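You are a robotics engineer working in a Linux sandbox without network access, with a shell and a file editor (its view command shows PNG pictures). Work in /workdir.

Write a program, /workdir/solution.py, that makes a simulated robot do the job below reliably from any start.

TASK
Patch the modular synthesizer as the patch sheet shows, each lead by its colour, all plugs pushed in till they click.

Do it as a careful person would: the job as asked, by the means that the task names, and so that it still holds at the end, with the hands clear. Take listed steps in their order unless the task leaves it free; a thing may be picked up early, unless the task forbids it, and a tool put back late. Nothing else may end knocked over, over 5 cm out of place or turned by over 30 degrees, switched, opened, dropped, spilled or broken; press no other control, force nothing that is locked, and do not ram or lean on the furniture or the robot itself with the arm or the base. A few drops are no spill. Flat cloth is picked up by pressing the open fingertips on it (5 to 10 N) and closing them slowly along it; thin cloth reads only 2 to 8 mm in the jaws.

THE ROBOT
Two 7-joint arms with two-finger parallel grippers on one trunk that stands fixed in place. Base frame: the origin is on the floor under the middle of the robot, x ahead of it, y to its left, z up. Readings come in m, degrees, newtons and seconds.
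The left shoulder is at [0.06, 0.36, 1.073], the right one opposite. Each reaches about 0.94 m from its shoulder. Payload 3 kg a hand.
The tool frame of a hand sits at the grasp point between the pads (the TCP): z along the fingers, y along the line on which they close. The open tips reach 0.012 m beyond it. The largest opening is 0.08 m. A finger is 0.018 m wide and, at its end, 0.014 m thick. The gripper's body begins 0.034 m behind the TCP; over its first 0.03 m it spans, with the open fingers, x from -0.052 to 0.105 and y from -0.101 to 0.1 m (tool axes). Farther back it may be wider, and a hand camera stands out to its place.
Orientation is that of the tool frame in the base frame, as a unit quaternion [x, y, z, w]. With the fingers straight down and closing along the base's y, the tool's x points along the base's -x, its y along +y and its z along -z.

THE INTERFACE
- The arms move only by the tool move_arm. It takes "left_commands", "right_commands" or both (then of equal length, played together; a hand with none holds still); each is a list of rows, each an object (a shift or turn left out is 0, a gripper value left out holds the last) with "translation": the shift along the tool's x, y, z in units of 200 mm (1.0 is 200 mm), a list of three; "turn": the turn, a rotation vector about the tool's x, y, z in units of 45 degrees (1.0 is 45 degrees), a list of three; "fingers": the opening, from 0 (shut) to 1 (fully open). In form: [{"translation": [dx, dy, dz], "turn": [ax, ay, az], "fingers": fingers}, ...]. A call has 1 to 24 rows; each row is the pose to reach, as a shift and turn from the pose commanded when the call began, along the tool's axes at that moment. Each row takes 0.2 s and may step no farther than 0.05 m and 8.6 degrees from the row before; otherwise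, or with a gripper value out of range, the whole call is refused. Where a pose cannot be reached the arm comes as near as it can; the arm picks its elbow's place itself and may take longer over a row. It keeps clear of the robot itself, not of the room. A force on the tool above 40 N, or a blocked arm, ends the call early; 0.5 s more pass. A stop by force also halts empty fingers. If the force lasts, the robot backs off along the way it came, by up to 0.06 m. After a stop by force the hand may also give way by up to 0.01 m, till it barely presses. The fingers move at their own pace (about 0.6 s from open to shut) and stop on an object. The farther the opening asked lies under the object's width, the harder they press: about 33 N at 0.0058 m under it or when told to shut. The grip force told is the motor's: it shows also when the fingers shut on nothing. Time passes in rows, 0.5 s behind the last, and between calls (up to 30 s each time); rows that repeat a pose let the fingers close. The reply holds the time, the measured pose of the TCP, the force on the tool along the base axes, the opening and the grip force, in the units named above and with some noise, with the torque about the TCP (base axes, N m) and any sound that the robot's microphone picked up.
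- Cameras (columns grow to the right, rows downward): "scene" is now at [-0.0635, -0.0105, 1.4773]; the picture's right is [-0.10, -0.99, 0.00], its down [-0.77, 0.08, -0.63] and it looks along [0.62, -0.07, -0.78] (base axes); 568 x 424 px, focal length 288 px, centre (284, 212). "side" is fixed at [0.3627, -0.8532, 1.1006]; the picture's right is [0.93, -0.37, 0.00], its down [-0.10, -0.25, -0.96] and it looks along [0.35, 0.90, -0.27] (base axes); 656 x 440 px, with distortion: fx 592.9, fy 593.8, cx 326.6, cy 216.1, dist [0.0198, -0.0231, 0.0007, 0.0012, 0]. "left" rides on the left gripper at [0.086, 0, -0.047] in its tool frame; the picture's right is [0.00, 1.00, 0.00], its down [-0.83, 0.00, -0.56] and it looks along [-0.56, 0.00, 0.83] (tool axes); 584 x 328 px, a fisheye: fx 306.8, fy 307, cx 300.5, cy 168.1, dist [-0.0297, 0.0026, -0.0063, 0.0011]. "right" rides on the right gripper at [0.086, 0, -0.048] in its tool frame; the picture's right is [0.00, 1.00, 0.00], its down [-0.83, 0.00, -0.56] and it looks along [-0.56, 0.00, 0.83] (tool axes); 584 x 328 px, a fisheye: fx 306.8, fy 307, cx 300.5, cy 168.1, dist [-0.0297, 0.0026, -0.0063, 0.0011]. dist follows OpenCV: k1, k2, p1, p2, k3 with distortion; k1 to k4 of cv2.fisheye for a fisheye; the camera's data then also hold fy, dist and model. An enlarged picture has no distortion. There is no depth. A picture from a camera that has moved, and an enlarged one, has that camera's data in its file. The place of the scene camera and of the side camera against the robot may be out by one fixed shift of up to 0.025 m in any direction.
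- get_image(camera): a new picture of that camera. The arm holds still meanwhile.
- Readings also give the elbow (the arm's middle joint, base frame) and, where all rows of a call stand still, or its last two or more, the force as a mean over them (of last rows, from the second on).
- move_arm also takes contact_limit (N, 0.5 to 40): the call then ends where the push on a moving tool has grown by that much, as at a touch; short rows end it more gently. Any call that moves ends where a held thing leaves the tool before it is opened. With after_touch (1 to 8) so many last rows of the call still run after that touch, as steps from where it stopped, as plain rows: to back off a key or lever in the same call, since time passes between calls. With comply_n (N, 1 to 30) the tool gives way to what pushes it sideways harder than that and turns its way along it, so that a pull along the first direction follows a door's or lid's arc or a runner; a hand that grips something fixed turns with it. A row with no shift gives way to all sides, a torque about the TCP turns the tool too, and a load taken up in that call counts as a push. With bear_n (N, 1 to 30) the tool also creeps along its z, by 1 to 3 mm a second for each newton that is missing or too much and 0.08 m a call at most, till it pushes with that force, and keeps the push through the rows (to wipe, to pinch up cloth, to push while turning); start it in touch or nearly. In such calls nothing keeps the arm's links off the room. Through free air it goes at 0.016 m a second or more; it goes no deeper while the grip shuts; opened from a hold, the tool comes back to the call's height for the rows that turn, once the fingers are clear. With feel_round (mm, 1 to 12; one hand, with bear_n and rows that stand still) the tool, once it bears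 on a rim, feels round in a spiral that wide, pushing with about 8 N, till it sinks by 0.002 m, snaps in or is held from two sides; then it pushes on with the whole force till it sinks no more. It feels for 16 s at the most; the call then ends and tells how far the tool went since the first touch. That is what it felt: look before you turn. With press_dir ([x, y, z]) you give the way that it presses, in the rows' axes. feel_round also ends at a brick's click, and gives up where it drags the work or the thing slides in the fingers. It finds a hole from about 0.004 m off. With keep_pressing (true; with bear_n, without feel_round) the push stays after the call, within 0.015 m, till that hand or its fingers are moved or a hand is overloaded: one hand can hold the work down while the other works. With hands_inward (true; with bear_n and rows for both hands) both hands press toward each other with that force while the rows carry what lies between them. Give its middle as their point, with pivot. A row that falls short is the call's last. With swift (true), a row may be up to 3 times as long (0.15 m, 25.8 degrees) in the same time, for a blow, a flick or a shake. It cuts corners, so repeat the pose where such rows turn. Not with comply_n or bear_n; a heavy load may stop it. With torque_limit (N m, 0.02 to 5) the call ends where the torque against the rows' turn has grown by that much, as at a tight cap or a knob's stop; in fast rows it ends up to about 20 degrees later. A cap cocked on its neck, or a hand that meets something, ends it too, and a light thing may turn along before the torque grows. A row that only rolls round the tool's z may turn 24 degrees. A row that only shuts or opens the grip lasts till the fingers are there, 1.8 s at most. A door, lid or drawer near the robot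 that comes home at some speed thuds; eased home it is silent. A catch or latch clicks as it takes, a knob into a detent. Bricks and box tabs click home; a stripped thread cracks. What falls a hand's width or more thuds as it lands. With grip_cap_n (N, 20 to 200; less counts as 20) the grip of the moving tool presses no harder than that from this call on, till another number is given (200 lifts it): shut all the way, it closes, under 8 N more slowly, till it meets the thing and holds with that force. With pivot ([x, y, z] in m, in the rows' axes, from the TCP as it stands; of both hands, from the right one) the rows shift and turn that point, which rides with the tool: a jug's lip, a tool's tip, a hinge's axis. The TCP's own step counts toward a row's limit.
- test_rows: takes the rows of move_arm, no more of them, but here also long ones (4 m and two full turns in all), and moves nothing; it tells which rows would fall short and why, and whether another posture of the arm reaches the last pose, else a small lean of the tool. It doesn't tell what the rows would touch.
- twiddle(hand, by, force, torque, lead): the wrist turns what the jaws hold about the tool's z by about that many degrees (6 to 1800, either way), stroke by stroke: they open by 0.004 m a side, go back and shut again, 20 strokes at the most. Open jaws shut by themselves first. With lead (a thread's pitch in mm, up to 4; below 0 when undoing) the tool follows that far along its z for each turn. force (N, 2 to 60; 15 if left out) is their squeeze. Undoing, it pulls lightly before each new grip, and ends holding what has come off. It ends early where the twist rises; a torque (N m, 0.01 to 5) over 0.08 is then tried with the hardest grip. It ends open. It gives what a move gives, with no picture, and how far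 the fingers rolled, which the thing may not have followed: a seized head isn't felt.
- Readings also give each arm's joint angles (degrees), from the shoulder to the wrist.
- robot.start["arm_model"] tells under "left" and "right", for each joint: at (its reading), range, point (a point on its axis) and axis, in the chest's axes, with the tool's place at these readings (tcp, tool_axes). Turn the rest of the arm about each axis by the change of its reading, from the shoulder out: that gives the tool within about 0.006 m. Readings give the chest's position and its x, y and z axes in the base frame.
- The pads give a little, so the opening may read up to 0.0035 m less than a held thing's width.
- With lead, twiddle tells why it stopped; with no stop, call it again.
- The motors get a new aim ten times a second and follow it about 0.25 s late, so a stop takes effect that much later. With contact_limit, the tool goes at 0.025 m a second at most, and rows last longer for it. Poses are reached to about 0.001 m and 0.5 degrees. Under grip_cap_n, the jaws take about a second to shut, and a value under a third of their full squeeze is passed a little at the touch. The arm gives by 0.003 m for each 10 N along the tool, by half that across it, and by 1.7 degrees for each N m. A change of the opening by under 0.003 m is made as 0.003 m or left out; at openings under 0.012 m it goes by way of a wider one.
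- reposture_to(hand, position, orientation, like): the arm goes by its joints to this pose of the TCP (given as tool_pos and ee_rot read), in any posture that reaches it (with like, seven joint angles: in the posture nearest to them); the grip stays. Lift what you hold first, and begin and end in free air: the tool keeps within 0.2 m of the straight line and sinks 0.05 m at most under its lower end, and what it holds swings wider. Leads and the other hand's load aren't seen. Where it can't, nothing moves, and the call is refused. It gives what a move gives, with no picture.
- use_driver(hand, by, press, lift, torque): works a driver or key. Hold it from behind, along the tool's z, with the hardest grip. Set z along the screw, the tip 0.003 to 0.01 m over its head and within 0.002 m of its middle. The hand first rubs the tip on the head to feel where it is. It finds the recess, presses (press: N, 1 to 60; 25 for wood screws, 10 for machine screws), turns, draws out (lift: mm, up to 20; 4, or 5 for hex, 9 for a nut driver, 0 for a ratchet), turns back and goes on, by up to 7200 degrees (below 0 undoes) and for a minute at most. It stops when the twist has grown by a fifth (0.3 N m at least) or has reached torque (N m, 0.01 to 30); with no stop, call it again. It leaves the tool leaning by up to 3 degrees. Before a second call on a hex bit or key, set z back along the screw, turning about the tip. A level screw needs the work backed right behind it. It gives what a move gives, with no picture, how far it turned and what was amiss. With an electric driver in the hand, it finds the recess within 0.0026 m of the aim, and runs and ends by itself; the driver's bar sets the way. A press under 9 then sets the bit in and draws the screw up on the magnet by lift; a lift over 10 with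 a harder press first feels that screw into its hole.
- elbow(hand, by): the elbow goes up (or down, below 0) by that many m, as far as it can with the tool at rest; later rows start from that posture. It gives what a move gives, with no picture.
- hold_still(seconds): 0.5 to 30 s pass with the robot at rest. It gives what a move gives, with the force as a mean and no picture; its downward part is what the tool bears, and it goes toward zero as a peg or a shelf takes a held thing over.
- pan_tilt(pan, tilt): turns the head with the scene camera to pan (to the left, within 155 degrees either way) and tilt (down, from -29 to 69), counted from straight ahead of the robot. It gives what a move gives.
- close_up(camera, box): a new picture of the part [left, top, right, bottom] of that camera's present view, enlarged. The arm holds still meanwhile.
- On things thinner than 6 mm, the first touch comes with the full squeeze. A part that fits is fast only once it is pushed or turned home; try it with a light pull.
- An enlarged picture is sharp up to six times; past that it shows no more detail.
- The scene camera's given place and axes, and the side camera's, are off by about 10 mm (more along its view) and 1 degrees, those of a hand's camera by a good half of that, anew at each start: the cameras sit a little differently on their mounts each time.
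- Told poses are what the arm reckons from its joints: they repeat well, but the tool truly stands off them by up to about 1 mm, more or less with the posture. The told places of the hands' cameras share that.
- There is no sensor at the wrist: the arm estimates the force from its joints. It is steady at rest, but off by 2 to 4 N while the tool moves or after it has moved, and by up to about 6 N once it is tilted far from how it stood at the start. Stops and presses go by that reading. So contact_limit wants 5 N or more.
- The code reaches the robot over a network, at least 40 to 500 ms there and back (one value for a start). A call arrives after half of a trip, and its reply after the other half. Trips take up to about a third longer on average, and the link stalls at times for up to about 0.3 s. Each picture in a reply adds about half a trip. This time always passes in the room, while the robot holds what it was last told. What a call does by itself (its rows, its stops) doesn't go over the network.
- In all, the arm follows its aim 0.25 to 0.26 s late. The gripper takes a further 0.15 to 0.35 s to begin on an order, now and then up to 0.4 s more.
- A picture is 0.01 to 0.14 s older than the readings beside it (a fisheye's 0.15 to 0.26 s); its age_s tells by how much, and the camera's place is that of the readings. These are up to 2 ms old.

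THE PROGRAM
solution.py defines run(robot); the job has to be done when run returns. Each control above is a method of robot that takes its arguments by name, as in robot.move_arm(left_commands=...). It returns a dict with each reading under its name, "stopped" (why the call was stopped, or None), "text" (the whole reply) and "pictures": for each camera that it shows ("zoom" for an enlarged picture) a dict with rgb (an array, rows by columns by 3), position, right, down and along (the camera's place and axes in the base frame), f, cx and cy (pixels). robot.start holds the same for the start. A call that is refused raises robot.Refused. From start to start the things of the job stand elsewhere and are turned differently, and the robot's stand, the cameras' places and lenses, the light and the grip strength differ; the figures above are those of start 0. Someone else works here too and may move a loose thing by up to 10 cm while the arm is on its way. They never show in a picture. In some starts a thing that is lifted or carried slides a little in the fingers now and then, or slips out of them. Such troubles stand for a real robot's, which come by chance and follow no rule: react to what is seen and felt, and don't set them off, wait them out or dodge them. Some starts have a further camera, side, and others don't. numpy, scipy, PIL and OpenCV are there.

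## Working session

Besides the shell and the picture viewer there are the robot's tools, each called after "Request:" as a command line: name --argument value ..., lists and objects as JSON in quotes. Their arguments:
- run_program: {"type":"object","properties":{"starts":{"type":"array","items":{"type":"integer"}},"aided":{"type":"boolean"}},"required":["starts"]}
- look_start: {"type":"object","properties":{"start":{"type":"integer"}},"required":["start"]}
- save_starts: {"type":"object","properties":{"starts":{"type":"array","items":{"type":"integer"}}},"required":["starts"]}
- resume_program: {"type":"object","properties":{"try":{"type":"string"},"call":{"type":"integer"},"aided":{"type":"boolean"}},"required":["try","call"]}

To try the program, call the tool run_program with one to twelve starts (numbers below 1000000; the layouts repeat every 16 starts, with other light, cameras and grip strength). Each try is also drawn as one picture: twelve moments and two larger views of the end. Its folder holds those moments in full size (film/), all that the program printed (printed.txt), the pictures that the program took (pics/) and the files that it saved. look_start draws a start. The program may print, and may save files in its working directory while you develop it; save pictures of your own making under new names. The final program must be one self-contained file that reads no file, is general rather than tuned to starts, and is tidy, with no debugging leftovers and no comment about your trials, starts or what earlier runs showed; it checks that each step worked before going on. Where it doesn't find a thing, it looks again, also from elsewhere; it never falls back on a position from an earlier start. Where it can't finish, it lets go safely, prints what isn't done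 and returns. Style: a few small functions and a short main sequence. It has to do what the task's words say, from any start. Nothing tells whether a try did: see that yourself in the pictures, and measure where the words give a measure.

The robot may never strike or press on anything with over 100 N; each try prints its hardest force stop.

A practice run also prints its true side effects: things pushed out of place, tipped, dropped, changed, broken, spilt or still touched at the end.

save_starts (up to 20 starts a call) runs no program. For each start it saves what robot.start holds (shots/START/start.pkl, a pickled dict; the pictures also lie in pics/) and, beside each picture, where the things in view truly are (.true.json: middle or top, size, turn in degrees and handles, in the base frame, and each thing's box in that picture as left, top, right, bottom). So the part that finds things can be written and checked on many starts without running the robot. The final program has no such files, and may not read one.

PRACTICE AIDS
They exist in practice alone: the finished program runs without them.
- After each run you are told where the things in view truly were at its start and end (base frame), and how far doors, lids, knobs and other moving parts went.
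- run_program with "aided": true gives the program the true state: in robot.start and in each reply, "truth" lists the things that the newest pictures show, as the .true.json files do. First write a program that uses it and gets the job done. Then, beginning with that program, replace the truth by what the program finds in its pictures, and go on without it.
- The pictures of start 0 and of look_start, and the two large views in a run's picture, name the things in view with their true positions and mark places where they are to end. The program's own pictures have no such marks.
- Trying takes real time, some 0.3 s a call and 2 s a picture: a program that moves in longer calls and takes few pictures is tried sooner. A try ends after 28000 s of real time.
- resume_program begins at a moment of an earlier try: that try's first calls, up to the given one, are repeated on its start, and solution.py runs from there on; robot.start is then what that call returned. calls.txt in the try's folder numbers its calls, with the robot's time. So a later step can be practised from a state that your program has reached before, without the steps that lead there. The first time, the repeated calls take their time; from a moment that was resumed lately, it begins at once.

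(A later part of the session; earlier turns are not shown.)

```bash
cd /workdir && sed -n 1,700p solution.py
```

```text
"""Patches a modular synthesizer as its patch sheet shows.

Each plug is taken off the table, passed for a moment to the other hand so that
it can be gripped along the fingers, and then pushed into its jack.
Lengths are in metres and angles in degrees.
"""
from contextlib import suppress
from itertools import product
from statistics import median_low

import cv2
import numpy as np
from scipy.optimize import least_squares
from scipy.spatial.transform import Rotation

# The synthesizer in its own frame: x to the right along the rows of jacks, y to
# the back, z up, origin on top of the first jack.
JACKS = {name: np.array([x, y, 0]) / 1000 for name, (x, y) in {
    'LFO SQUARE': (0, 0), 'LFO TRIANGLE': (0, -36), 'VCO PITCH': (48, 0),
    'VCO FM': (48, -36), 'VCO RAMP': (84, 0), 'VCO PULSE': (84, -36),
    'KEYS PITCH': (132, 0), 'KEYS GATE': (132, -36), 'FILTER IN': (175, 0),
    'FILTER CV': (175, -36), 'FILTER OUT': (211, 0), 'ENV OUT': (259, 0),
    'ENV GATE': (259, -36), 'VCA IN': (307, 0), 'VCA CV': (307, -36),
    'VCA OUT': (343, 0), 'MAIN IN': (381, 0), 'MAIN PHONES': (381, -36)}.items()}
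MODULE_EDGES = np.array([-25, 25, 107, 157, 229, 289, 361, 401]) / 1000
MODULE_IS_LIGHT = np.array([0, 1, 0, 1, 1, 0, 1, 0, 0])
CASE = np.array([[-0.038, -0.062, -0.054], [0.414, 0.072, 0.002]])
BENCH_HEIGHT = 0.74

# The sheet in its own frame: origin at its lower left corner, x to the right, y up its face.
SHEET_SIZE = np.array([0.40, 0.305])
DIAGRAM = {name: np.array([0.033, 0.188]) + place[:2] * [0.9, 1.125] for name, place in JACKS.items()}

# Hue, its tolerance, saturation and least brightness of the leads.
COLOURS = {'yellow': (47, 11, 0.75, 0.2), 'green': (134, 30, 0.55, 0.1), 'red': (1, 11, 0.7, 0.12),
           'blue': (223, 22, 0.67, 0.1), 'orange': (24, 11, 0.75, 0.25), 'purple': (269, 22, 0.53, 0.1),
           'pink': (330, 19, 0.35, 0.33)}

# A plug in its own frame: x along the pin, origin on the shoulder that seats on the jack.
PIN, BARREL, RELIEF, PLUG_RADIUS = 0.014, 0.024, 0.010, 0.0055
SEATED = 0.0019  # a plug that has not clicked stands higher than this

# The hand camera in the tool frame.
LENS = np.array([0.086, 0, -0.047])
GAZE = np.array([-0.56, 0, 0.83])
UP = np.array([0, 0, 1.0])


class Trouble(Exception):
    """A step did not work; the plug has to be found again."""


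class OutOfReach(Trouble):
    """A plug does not show, or lies where no hand can take it."""


class Crossed(Trouble):
    """Another lead lies across a jack; the arguments are its colour and the jack."""


# ---------------------------------------------------------------- geometry

def unit(vector):
    return np.asarray(vector, float) / np.linalg.norm(vector)


def frame(angles):
    """Tool axes for (yaw, tilt, roll); all zero is fingers down, camera toward the robot."""
    yaw, tilt, roll = angles
    return Rotation.from_euler('ZYX', [yaw, 180 - tilt, roll], degrees=True).as_matrix()


class Pose:
    """A rigid frame; calling it takes its own points to the outer frame."""

    def __init__(self, origin, axes):
        self.origin, self.axes = np.asarray(origin, float), np.asarray(axes, float)

    @classmethod
    def level(cls, origin, heading):
        return cls(origin, Rotation.from_euler('z', heading, degrees=True).as_matrix())

    def __call__(self, points):
        return np.asarray(points) @ self.axes.T + self.origin

    def local(self, points):
        return (np.asarray(points) - self.origin) @ self.axes

    def nudged(self, shift, turn=(0, 0, 0)):
        """This frame shifted and turned (rotation vector, radians) along its own axes."""
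        return Pose(self(shift), self.axes @ Rotation.from_rotvec(turn).as_matrix())

    @property
    def heading(self):
        return np.degrees(np.arctan2(self.axes[1, 0], self.axes[0, 0]))


class View:
    """A picture (colours from 0 to 1) with the pose and the lens of its camera."""

    def __init__(self, rgb, pose, data):
        self.rgb, self.pose, self.data = rgb, pose, data

    @classmethod
    def of(cls, picture, gains=1):
        axes = np.stack([picture['right'], picture['down'], picture['along']], 1)
        return cls(np.float32(picture['rgb'] * (gains / 255)), Pose(picture['position'], axes), picture)

    def mounted(self, error):
        """The same view with the camera's told pose corrected by a shift and a turn."""
        return View(self.rgb, self.pose.nudged(error[:3], error[3:]), self.data)

    def project(self, points):
        """Pixel indices (column, row) of points in the base frame."""
        data, local = self.data, self.pose.local(points)
        if data.get('model') == 'fisheye':
            radius = np.hypot(local[..., 0], local[..., 1]) + 1e-12
            angle = np.arctan2(radius, local[..., 2])
            scale = angle * np.polyval([*data['dist'][::-1], 1], angle ** 2) / radius
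        else:
            scale = 1 / np.maximum(local[..., 2], 1e-6)
        focal = [data['f'], data.get('fy', data['f'])]
        return local[..., :2] * scale[..., None] * focal + [data['cx'] - 0.5, data['cy'] - 0.5]

    def sees(self, point, margin=0):
        pixel = self.project(point)
        return bool(np.all(pixel >= margin) and np.all(pixel < np.array(self.rgb.shape[1::-1]) - margin))

    def flatten(self, plane, low, high, step, image=None):
        """The picture as it lies on the xy plane of a pose: rows along y, columns along x."""
        xs, ys = (np.arange(a, b + step / 2, step) for a, b in zip(low, high))
        grid = np.stack(np.meshgrid(xs, ys, [0.0]), -1)[:, :, 0]
        return sample(self.rgb if image is None else image, self.project(plane(grid)))


def sample(image, pixels):
    return cv2.remap(image, pixels.astype(np.float32), None, cv2.INTER_LINEAR)


def grey(rgb):
    return cv2.cvtColor(rgb, cv2.COLOR_RGB2GRAY)


def best_match(image, template, method=cv2.TM_CCOEFF_NORMED):
    """Score and sub-pixel (column, row) of the template's best place."""
    scores = cv2.matchTemplate(image, template.astype(np.float32), method)
    _, score, _, (column, row) = cv2.minMaxLoc(scores[1:-1, 1:-1])
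    near = scores[row:row + 3, column:column + 3]
    offset = [(a - c) / min(2 * (a - 2 * b + c), -1e-6) for a, b, c in (near[1], near[:, 1])]
    return score, np.array([column + 1, row + 1]) + np.clip(offset, -1, 1)


def find_panel(view):
    """Score and rough pose of the synthesizer, by its light and dark modules."""
    step, low, high = 0.003, np.array([-0.5, -0.3]), np.array([0.5, 0.3])
    corner = CASE[0, :2] - [0, 0.02]
    xs, ys = np.arange(corner[0], CASE[1, 0], step), np.arange(corner[1], 0.03, step)
    template = np.outer(ys > -0.057, MODULE_IS_LIGHT[np.searchsorted(MODULE_EDGES, xs)])
    found = []
    for heading in range(-130, -49, 2):
        plane = Pose.level([0.75, 0, BENCH_HEIGHT - CASE[0, 2]], heading)
        score, place = best_match(grey(view.flatten(plane, low, high, step)), template)
        found.append((score, plane.nudged([*(low + place * step - corner), 0])))
    return max(found, key=lambda item: item[0])


def white_balance(view):
    """Gains that make the bench, the largest bright and nearly colourless thing, grey."""
    _, saturation, value = cv2.split(cv2.cvtColor(view.rgb, cv2.COLOR_RGB2HSV))
    bench = np.median(view.rgb[(saturation < 0.2) & (value > 0.3)], 0)
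    return bench.mean() / bench


def tint(rgb, *colours):
    """For each pixel, from 0 to 1, how surely it has one of these leads' colours."""
    hue, saturation, value = cv2.split(cv2.cvtColor(rgb, cv2.COLOR_RGB2HSV))
    margins = [np.min([(tolerance - np.abs((hue - middle + 180) % 360 - 180)) / 4,
                       (saturation / full - 0.5) / 0.3, (value - darkest) / 0.06], 0)
               for middle, tolerance, full, darkest in map(COLOURS.get, colours)]
    return np.clip(np.max(margins, 0) + 0.5, 0, 1).astype(np.float32)


def spot_jacks(view, panel, reach, names=JACKS):
    """Pixels of the empty jacks that show within `reach` of where they should be."""
    step, half = 0.00015, 0.003
    radius = np.hypot(*np.meshgrid(*[np.arange(-half, half + step / 2, step)] * 2))
    template = np.interp(radius, [0.0019, 0.0026, 0.0028, 0.0034], [0, 1, 1, 0.45])
    found = {}
    for name in names:
        if view.sees(panel(JACKS[name]), 20):
            low = JACKS[name][:2] - reach - half
            score, place = best_match(grey(view.flatten(panel, low, low + 2 * (reach + half), step)), template)
            if score > 0.7:
                found[name] = view.project(panel([*(low + half + place * step), 0]))
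    return found


def spot_pattern(view, panel, reach, names):
    """Like `spot_jacks` for any reach: the most jacks that agree on one shift, the smallest at a tie."""
    steps = 0.012 * np.arange(-int(reach / 0.012), int(reach / 0.012) + 1)
    shifts = sorted(product(steps, steps, [0]), key=np.linalg.norm)
    return max((spot_jacks(view, panel.nudged(shift), min(reach, 0.009), names) for shift in shifts), key=len)


def jack_errors(view, panel, spotted):
    """How far, in mm across the line of sight, the spotted jacks are from their places."""
    places = panel(np.reshape([JACKS[name] for name in spotted], (-1, 3)))
    scale = 1000 * view.pose.local(places)[:, 2:] / view.data['f']
    return (view.project(places) - np.reshape(list(spotted.values()), (-1, 2))) * scale


def calibrate(pictures, panel, names=JACKS, doubt=0.03, leeway=1):
    """Each camera's mount and the panel's pose, from enlarged pictures of the jacks.

    The rough place may be out by `doubt`. The rough height is kept unless the pictures
    speak clearly against it. With little leeway the mounts stay as they are, too.
    """
    spread = leeway * np.r_[np.repeat([0.05, 0.1] * 2, 3), np.inf, np.inf, 0.1, np.inf]

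    def unpack(x):
        return x[:12].reshape(2, 6), panel.nudged(x[12:15], [0, 0, x[15]])

    def errors(x):
        mounts, pose = unpack(x)
        return np.concatenate([jack_errors(view.mounted(mounts[hand]), pose, spotted).ravel()
                               for hand, view, spotted in seen] + [x / spread, np.full(10, x[14] / 0.001)])

    x = np.zeros(16)
    for reach, slack in ((doubt, 3), (0.005, 1), (0.002, 0.3)):
        mounts, pose = unpack(x)
        seen = [(hand, view, spot_pattern(view.mounted(mounts[hand]), pose, reach, names)) for hand, view in pictures]
        fit = least_squares(errors, x, x_scale=0.01, loss='cauchy', f_scale=slack)
        x = fit.x
    return (*unpack(x), [len(spotted) for _, _, spotted in seen], fit.fun)


def read_sheet(view, panel):
    """The sheet's pose and, for each colour, the two jacks that its diagram marks (or None)."""
    step, low, high = 0.0015, np.array([-0.15, 0.1]), np.array([0.5, 0.27])
    corner = np.min(list(DIAGRAM.values()), 0) - 0.012
    template = np.zeros(np.int32((np.max(list(DIAGRAM.values()), 0) + 0.012 - corner) / step)[::-1], np.float32)
    for place in DIAGRAM.values():
        cv2.circle(template, np.rint((place - corner) / step).astype(int).tolist(), 4, 1, -1)
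    tints = {colour: tint(view.rgb, colour) for colour in COLOURS}
    coloured, found = np.max(list(tints.values()), 0), []
    for distance in np.arange(0.06, 0.2, 0.012):
        for turn in np.radians(np.arange(-16, 17, 2)):
            plane = panel.nudged([0.19, distance, CASE[0, 2]], [0, 0, turn]).nudged([-0.19, 0, 0], [np.pi / 3, 0, 0])
            dots = cv2.morphologyEx(view.flatten(plane, low, high, step, coloured), cv2.MORPH_OPEN, np.ones((3, 3)))
            score, place = best_match(dots, template - template.mean(), cv2.TM_CCORR)
            found.append((score, plane.nudged([*(low + place * step - corner), 0])))
    sheet = max(found, key=lambda item: item[0])[1]
    patch = {}
    for name, place in DIAGRAM.items():
        share = {colour: view.flatten(sheet, place - 0.003, place + 0.003, 0.001, tints[colour]).mean()
                 for colour in COLOURS}
        if max(share.values()) > 0.4:
            patch.setdefault(max(share, key=share.get), []).append(name)
    complete = len(patch) == len(COLOURS) and all(len(ends) == 2 for ends in patch.values())
    return sheet, patch if complete else None


def standing_height(view, jack, colour):
    """How far above its seat the plug in a jack stands, if its barrel's two ends show and agree; else None."""
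    toward, step, tints = unit((view.pose.origin - jack) * [1, 1, 0]), 0.0004, tint(view.rgb, colour)
    middle = Pose(jack, np.c_[np.cross(UP, toward), UP, toward])
    front = view.flatten(middle.nudged([0, 0, PLUG_RADIUS]), [-0.003, -0.002], [0.003, 0.04], step, tints).mean(1) > 0.6
    wide = view.flatten(middle, [-0.008, 0], [0.008, 0.045], step, tints).sum(1) * step > 0.0095
    feet = [row * step - 0.002 for row in range(35) if front[row:row + 8].all() and front[row:row + 55].mean() > 0.6]
    top = step * (46 + np.argmin(np.r_[wide[50:], False])) - BARREL
    return (feet[0] + top) / 2 if feet and wide[50] and abs(top - feet[0]) < 0.0021 else None


def ring(x, radius, squareness=2.0):
    turn = np.linspace(0, 2 * np.pi, 24, endpoint=False)
    round_ = np.stack([np.cos(turn), np.sin(turn)], 1)
    return np.c_[np.full(24, x), radius * round_ / np.linalg.norm(round_, squareness, 1, True)]


# Corners of the plug's convex parts: barrel, strain relief and pin.
PLUG_PARTS = [np.vstack([ring(0, PLUG_RADIUS, 3.5), ring(-BARREL, PLUG_RADIUS, 3.5)]),
              np.vstack([ring(-BARREL, 0.0036), ring(-BARREL - RELIEF, 0.0025)]),
              np.vstack([ring(0, 0.00175), ring(PIN - 0.002, 0.00175), ring(PIN, 0.001)])]


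def spot_plugs(view, tints, plane, low, high):
    """Scores and rough poses of plug-shaped patches of colour that lie on a level plane."""
    step, headings = 0.0012, np.arange(0, 360, 10)
    flat = view.flatten(plane, low, high, step, tints)
    left, top, width, height = cv2.boundingRect(cv2.erode(np.uint8(flat > 0.5), np.ones((4, 4))))
    if width == 0:
        return []
    flat = np.pad(flat, 45)[top:top + height + 90, left:left + width + 90]
    x, y = np.meshgrid(*[np.arange(-40, 41) * step] * 2)
    scores = []
    for heading in np.radians(headings):
        along, across = x * np.cos(heading) + y * np.sin(heading), np.abs(y * np.cos(heading) - x * np.sin(heading))
        zones = [(0.9, (np.abs(along) < 0.011) & (across < 0.0048)),
                 (0.25, (np.abs(along + 0.024) < 0.011) & (across < 0.002)),
                 (-0.8, (np.abs(along) < 0.02) & (np.abs(across - 0.0105) < 0.002)),
                 (-0.9, (np.abs(along - 0.021) < 0.005) & (across < 0.005))]
        scores.append(cv2.filter2D(flat, -1, np.float32(sum(gain * zone / zone.sum() for gain, zone in zones))))
    best, found = np.max(scores, 0), []
    while best.max() > 0.55 and len(found) < 4:
        row, column = np.unravel_index(best.argmax(), best.shape)
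        heading = headings[np.argmax([score[row, column] for score in scores])]
        middle = plane([*(low + step * (np.array([column + left, row + top]) - 45)), 0])
< truncated lines 308-402 >
...es, self.clicked, self.thickness = [], False, 0
        self.adopt_measured()
        self.first_view = View.of(robot.start['pictures'][name])
        camera = self.first_view.pose
        self.camera = Pose(self.tool.local(camera.origin), self.tool.axes.T @ camera.axes)
        self.lens = self.camera.origin

    @property
    def tool(self):
        return Pose(self.reply[self.name + '_tool_pos'],
                    Rotation.from_quat(self.reply[self.name + '_ee_rot']).as_matrix())

    @property
    def width(self):
        return self.reply[self.name + '_width']

    @property
    def twist(self):
        """How far the tool is turned from the pose commanded."""
        return np.degrees(Rotation.from_matrix(self.tool.axes.T @ frame(self.angles)).magnitude())

    def adopt_measured(self):
        self.position = self.tool.origin
        if abs(self.angles[1]) <= 85 or self.twist >= 5:  # with level fingers, yaw and roll cannot be told apart
            turn = Rotation.from_matrix(self.tool.axes @ frame([0, 0, 0]))
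            angles = turn.as_euler('ZYX', degrees=True) * [1, -1, -1]
            angles[0] += 360 * np.round((self.angles[0] - angles[0]) / 360)
            self.angles = angles

    def path(self, stops, step, pivot):
        """Poses, one per row, through the stops; `pivot` (tool frame) goes straight."""
        position, angles, poses = self.position, self.angles, []
        for goal, goal_angles in stops:
            goal_angles = angles if goal_angles is None else np.array(goal_angles, float)
            start, end = position + frame(angles) @ pivot, goal + frame(goal_angles) @ pivot
            count = max(1, np.linalg.norm(goal - position) / step, np.linalg.norm(goal_angles - angles) / 7.5)
            for part in np.linspace(0, 1, int(np.ceil(count)) + 1)[1:]:
                between = angles + (goal_angles - angles) * part
                poses.append((start + (end - start) * part - frame(between) @ pivot, between))
            position, angles = np.array(goal, float), goal_angles
        return poses

    def rows(self, poses, **extra):
        axes = frame(self.angles)
        return [{'translation': (axes.T @ (position - self.position) / 0.2).tolist(),
                 'turn': (Rotation.from_matrix(axes.T @ frame(angles)).as_rotvec(degrees=True) / 45).tolist(),
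                 **extra} for position, angles in poses]

    def send(self, rows, **options):
        """Plays rows; False if the arm was stopped or could not reach one."""
        self.reply.update(self.robot.move_arm(**{self.name + '_commands': rows}, **options))
        self.clicked |= 'snap' in self.reply['text']
        if self.reply['stopped'] or 'out of reach' in self.reply['text']:
            self.adopt_measured()
            return False
        return True

    def follow(self, stops, step=0.04, pause=0, opening=None, pivot=np.zeros(3), pressing=False, **options):
        """Moves through (position, angles) stops; False if the arm was stopped or fell short."""
        poses = self.path(stops, step, pivot)
        poses += poses[-1:] * pause
        extra = {} if opening is None else {'fingers': opening / 0.08}
        for first in range(0, len(poses), 24):
            batch = poses[first:first + 24]
            rows = self.rows(batch, **extra)
            self.position, self.angles = batch[-1]
            if not self.send(rows, **options):
                return False
            lag = np.linalg.norm(self.tool.origin - self.position)
            if lag > (0.03 if pressing else 0.01) or self.twist > 4:
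                self.adopt_measured()
                return False
            if not pressing:
                self.position = self.position + (0.6 if lag < 0.002 else 1) * (self.tool.origin - self.position)
        return True

    def move(self, position, angles=None, **options):
        return self.follow([(np.asarray(position, float), angles)], **options)

    def grip(self, opening):
        self.send([{'fingers': opening / 0.08}])
        if opening == 0:
            self.thickness = self.width
        return self.width

    def look(self):
        picture = self.robot.get_image(camera=self.name)['pictures'][self.name]
        return View.of(picture, self.gains).mounted(self.mount)

    def zoom(self, point, half):
        """An enlarged picture, `half` pixels of the whole view to each side of a point."""
        camera = Pose(self.tool(self.camera.origin), self.tool.axes @ self.camera.axes)
        whole = View(self.first_view.rgb, camera, self.first_view.data).mounted(self.mount)
        if not whole.sees(point):
            raise Trouble('the camera does not point there')
        middle = np.clip(whole.project(point), half, np.array(whole.rgb.shape[1::-1]) - half).astype(int)
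        reply = self.robot.close_up(camera=self.name, box=np.r_[middle - half, middle + half].tolist())
        return View.of(reply['pictures']['zoom'], self.gains).mounted(self.mount)

    def aim(self, point, angles, distance):
        """Puts the point in the middle of the camera's view, if the arm reaches there with ease."""
        position = point - frame(angles) @ (LENS + distance * GAZE)
        return self.stretch(position, angles) < 0.685 and self.move(position, angles, pause=2)

    def stretch(self, position, angles):
        """How far the wrist would be from the shoulder; the arm is straight at 0.72."""
        fingers = frame(angles)[:, 2]
        arm = position - 0.21 * fingers - self.shoulder
        return np.hypot(arm @ fingers, np.linalg.norm(np.cross(arm, fingers)) - 0.088)

    def reaches(self, stops):
        """Whether the arm can go through the stops from where it is."""
        poses = self.path(stops, 0.2, np.zeros(3))
        picked = poses[:-1][::max(1, len(poses) // 8)] + poses[-1:]
        return 'every row is in reach' in self.robot.test_rows(**{self.name + '_commands': self.rows(picked)})['text']

    def reposture(self, position, angles, joints):
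        """Goes by the joints, so that the elbow stays in; only for an empty hand in free air."""
        self.reply.update(self.robot.reposture_to(hand=self.name, position=np.asarray(position).tolist(), like=joints,
                                                  orientation=Rotation.from_matrix(frame(angles)).as_quat().tolist()))
        self.position, self.angles = np.array(position, float), np.array(angles, float)
        if self.reply['stopped'] or np.linalg.norm(self.tool.origin - position) > 0.003:
            self.adopt_measured()

    def transit(self, position, angles):
        """Goes up, then there in the usual posture, from which a long run of rows lets the elbow stray."""
        if self.position[2] < 0.98:
            self.move([*self.position[:2], 1.0])
        try:
            self.reposture(position, angles, HOME_JOINTS)
        except self.robot.Refused:
            self.move(position, angles)

    def park(self):
        """Goes out of the other arm's way."""
        if np.linalg.norm(self.position - self.home) > 0.01:
            self.transit(self.home, [0, 0, 0])

    def withdraw(self, stops):
        """Goes gently with an empty hand; where a lead hangs on it, goes back and twists out of it."""
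        start = self.position
        for turn in (50, -50, 80, -80):
            if self.follow(stops, contact_limit=9) or not self.reply['stopped']:
                return
            back = start + 0.06 * UP
            self.follow([(back, self.angles + [turn * self.side, 0, 0]), (back, self.angles)], opening=0.08)
        raise Trouble('a lead hangs on the hand')


# ---------------------------------------------------------------- the bench

def box_points(low, high, spacing=0.012):
    axes = [np.linspace(a, b, int(np.ceil((b - a) / spacing)) + 1) for a, b in zip(low, high)]
    return np.stack(np.meshgrid(*axes), -1).reshape(-1, 3)


def blacked_out(view, image, boxes):
    """The image without the parts where the boxes (pose, low corner, high corner) show."""
    image = image.copy()
    for pose, low, high in boxes:
        pixels = view.project(pose(box_points(low, high, 0.05)))
        cv2.fillConvexPoly(image, cv2.convexHull(np.int32(np.clip(pixels, -3000, 3000))), 0)
    return image


# Points that fill the hand, in the tool frame: fingers, palm, wrist, a box on its back, camera.
FINGERS = box_points([-0.009, -0.025, -0.035], [0.009, 0.025, 0.012])
HAND = np.vstack([box_points([-0.016, -0.1, -0.05], [0.016, 0.1, -0.036]),
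                  box_points([-0.028, -0.103, -0.1], [0.028, 0.103, -0.055]),
                  box_points([-0.05, -0.05, -0.25], [0.05, 0.05, -0.11], 0.03),
                  box_points([-0.052, -0.016, -0.064], [-0.034, 0.016, -0.034]),
                  box_points([0.076, -0.014, -0.074], [0.108, 0.014, -0.04])])


class Bench:
    """What is known of the synthesizer, the sheet and the plugs that are in."""

    def __init__(self, robot):
        readings = dict(robot.start)
        self.hands = [Arm(robot, name, readings) for name in ('left', 'right')]
        self.panel = self.sheet = self.patch = None
        self.plugged = {}  # for each jack with a plug, how far that stands above its seat
        self.litter = np.zeros((0, 3))

    @property
    def level(self):
        return self.panel.origin[2] + CASE[0, 2]

    @property
    def free_jacks(self):
        return [name for name in JACKS if name not in self.plugged]

    @property
    def ahead(self):
        """The place along the panel that lies straight ahead of the robot."""
        return self.panel.local([0.62, 0, 0])[0]

    def ends(self, colour):
        """A lead's jacks in the order of plugging: one that is in, else the outer one, first."""
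        return sorted(self.patch[colour], key=lambda name: (name not in self.plugged, -abs(JACKS[name][0] - 0.17)))

    def open_ends(self, colour):
        return [name for name in self.patch[colour] if self.plugged.get(name, np.inf) >= SEATED]

    def other(self, hand):
        return self.hands[hand is self.hands[0]]

    def nearer(self, x):
        """The hand on whose side a place along the panel lies."""
        return self.hands[int(x > self.ahead)]

    def facing(self, yaw=0, tilt=0):
        """Tool angles, with the yaw counted from square to the panel."""
        return np.array([self.panel.heading + 90 + yaw, tilt, 0])

    def standing_plugs(self):
        """Boxes round the plugs that are in."""
        return [(self.panel, JACKS[name] - [0.007, 0.007, 0], JACKS[name] + [0.007, 0.007, 0.045])
                for name in self.plugged]

    def obstacles(self):
        """Boxes round the case, the knobs, the sheet and the plugs that are in."""
        return [(self.panel, *CASE), (self.panel, [-0.01, 0.03, 0], [0.39, 0.05, 0.016]),
                (self.sheet, [-0.005, 0, -0.03], [*(SHEET_SIZE + 0.005), 0.005]), *self.standing_plugs()]

    def clearance(self, points):
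        """The least distance of the points from the obstacles (below 0 inside one)."""
        gaps = []
        for pose, low, high in self.obstacles():
            local = pose.local(points)
            beyond = np.maximum(low - local, local - high)
            gaps.append((np.linalg.norm(np.maximum(beyond, 0), axis=1) + np.minimum(beyond.max(1), 0)).min())
        return min(gaps)

    def loose_plugs(self, view, colour):
        """Scores and rough poses of the plugs of a colour that lie on the bench, best first."""
        return spot_plugs(view, blacked_out(view, tint(view.rgb, colour), self.obstacles()),
                          self.panel.nudged([0, 0, CASE[0, 2] + PLUG_RADIUS]), [-0.5, -0.3], [0.88, 0.22])

    def clutter(self, view, colours=COLOURS, plug=None):
        """Points on top of the leads that lie on the bench, but for one plug."""
        boxes = self.obstacles()
        if plug:
            half = PLUG_RADIUS + 0.014 * np.linalg.norm(view.pose.origin - plug.origin)
            boxes.append((plug, [-0.04, -half, -0.006], [0.004, half, 0.006]))
        tints = blacked_out(view, tint(view.rgb, *colours), boxes)
        plane, low, step = self.panel.nudged([0, 0, CASE[0, 2] + 0.004]), np.array([-0.5, -0.3]), 0.0015
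        mask = np.uint8(view.flatten(plane, low, [0.88, 0.22], step, tints) > 0.5)
        thick = cv2.morphologyEx(mask, cv2.MORPH_OPEN, np.ones((5, 5)))
        return plane(np.c_[low + step * np.c_[columns, rows], 0.007 * thick[rows, columns]])

    def free_spot(self, places):
        """Of some places along the panel, the earliest with little lying in front of it."""
        points = self.panel.local(self.litter)
        weights = np.where(points[:, 2] > CASE[0, 2] + 0.008, 4, 1)
        costs = [weights @ np.exp(-np.sum(((points[:, :2] - [x, -0.155]) / [0.032, 0.04]) ** 2, 1))
                 + 250 * max(0, abs(x - self.ahead) - 0.2) + 2 * rank for rank, x in enumerate(places)]
        return places[np.argmin(costs)]


def locate_panel(bench):
    """Looks from more and more places until the synthesizer shows; gives its rough pose."""
    for ahead, aside in ((0.55, 0.2), (0.48, 0.3), (0.6, 0.16)):
        found = []
        for hand in sorted(bench.hands, key=lambda hand: hand.position[1] * hand.side):  # the inner one first
            hand.move([ahead, aside * hand.side, 1.06], [0, 10, 0], opening=0, pause=1)
            hand.gains = hand.gains * white_balance(hand.look())
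            found.append(find_panel(hand.look()))
        score, panel = max(found, key=lambda item: item[0])
        if score > 0.6:
            return panel
    raise Trouble('the synthesizer was not found')


def calibration_pictures(bench, farther):
    """Enlarged pictures of the jacks from several sides, and one view of the sheet, by each hand."""
    pictures, sheet_views = [], []
    for index, hand in enumerate(bench.hands):
        bench.other(hand).park()
        hand.mount, x = np.zeros(6), np.clip(bench.ahead - 0.11 * hand.side, 0.05, 0.33)
        hand.move(bench.panel([(x + 0.19) / 2, -0.15 - farther, 0.2 + farther]), bench.facing(0, 35), pause=1)
        sheet_views.append(hand.look())
        middle = bench.panel([x, -0.018, 0])
        for yaw, tilt, distance in ((0, 28, 0.16), (-35, 5, 0.2), (20, 0, 0.17), (70, 25, 0.17)):
            ways = (bench.facing(yaw * side, tilt) for side in (hand.side, -hand.side))
            if any(hand.aim(middle, angles, distance + farther) for angles in ways):
                pictures.append((index, hand.zoom(middle, 125)))
    return pictures, sheet_views


def survey(bench):
    """Finds the synthesizer, calibrates both hand cameras on its jacks and reads the sheet."""
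    for farther in (0, 0.02, 0.04):
        bench.panel = locate_panel(bench)
        pictures, sheet_views = calibration_pictures(bench, farther)
        mounts, bench.panel, counts, errors = calibrate(pictures, bench.panel)
        if len(counts) < 6 or sorted(counts)[1] < 3 or np.percentile(np.abs(errors), 85) > 0.7 + 10 * farther:
            continue
```

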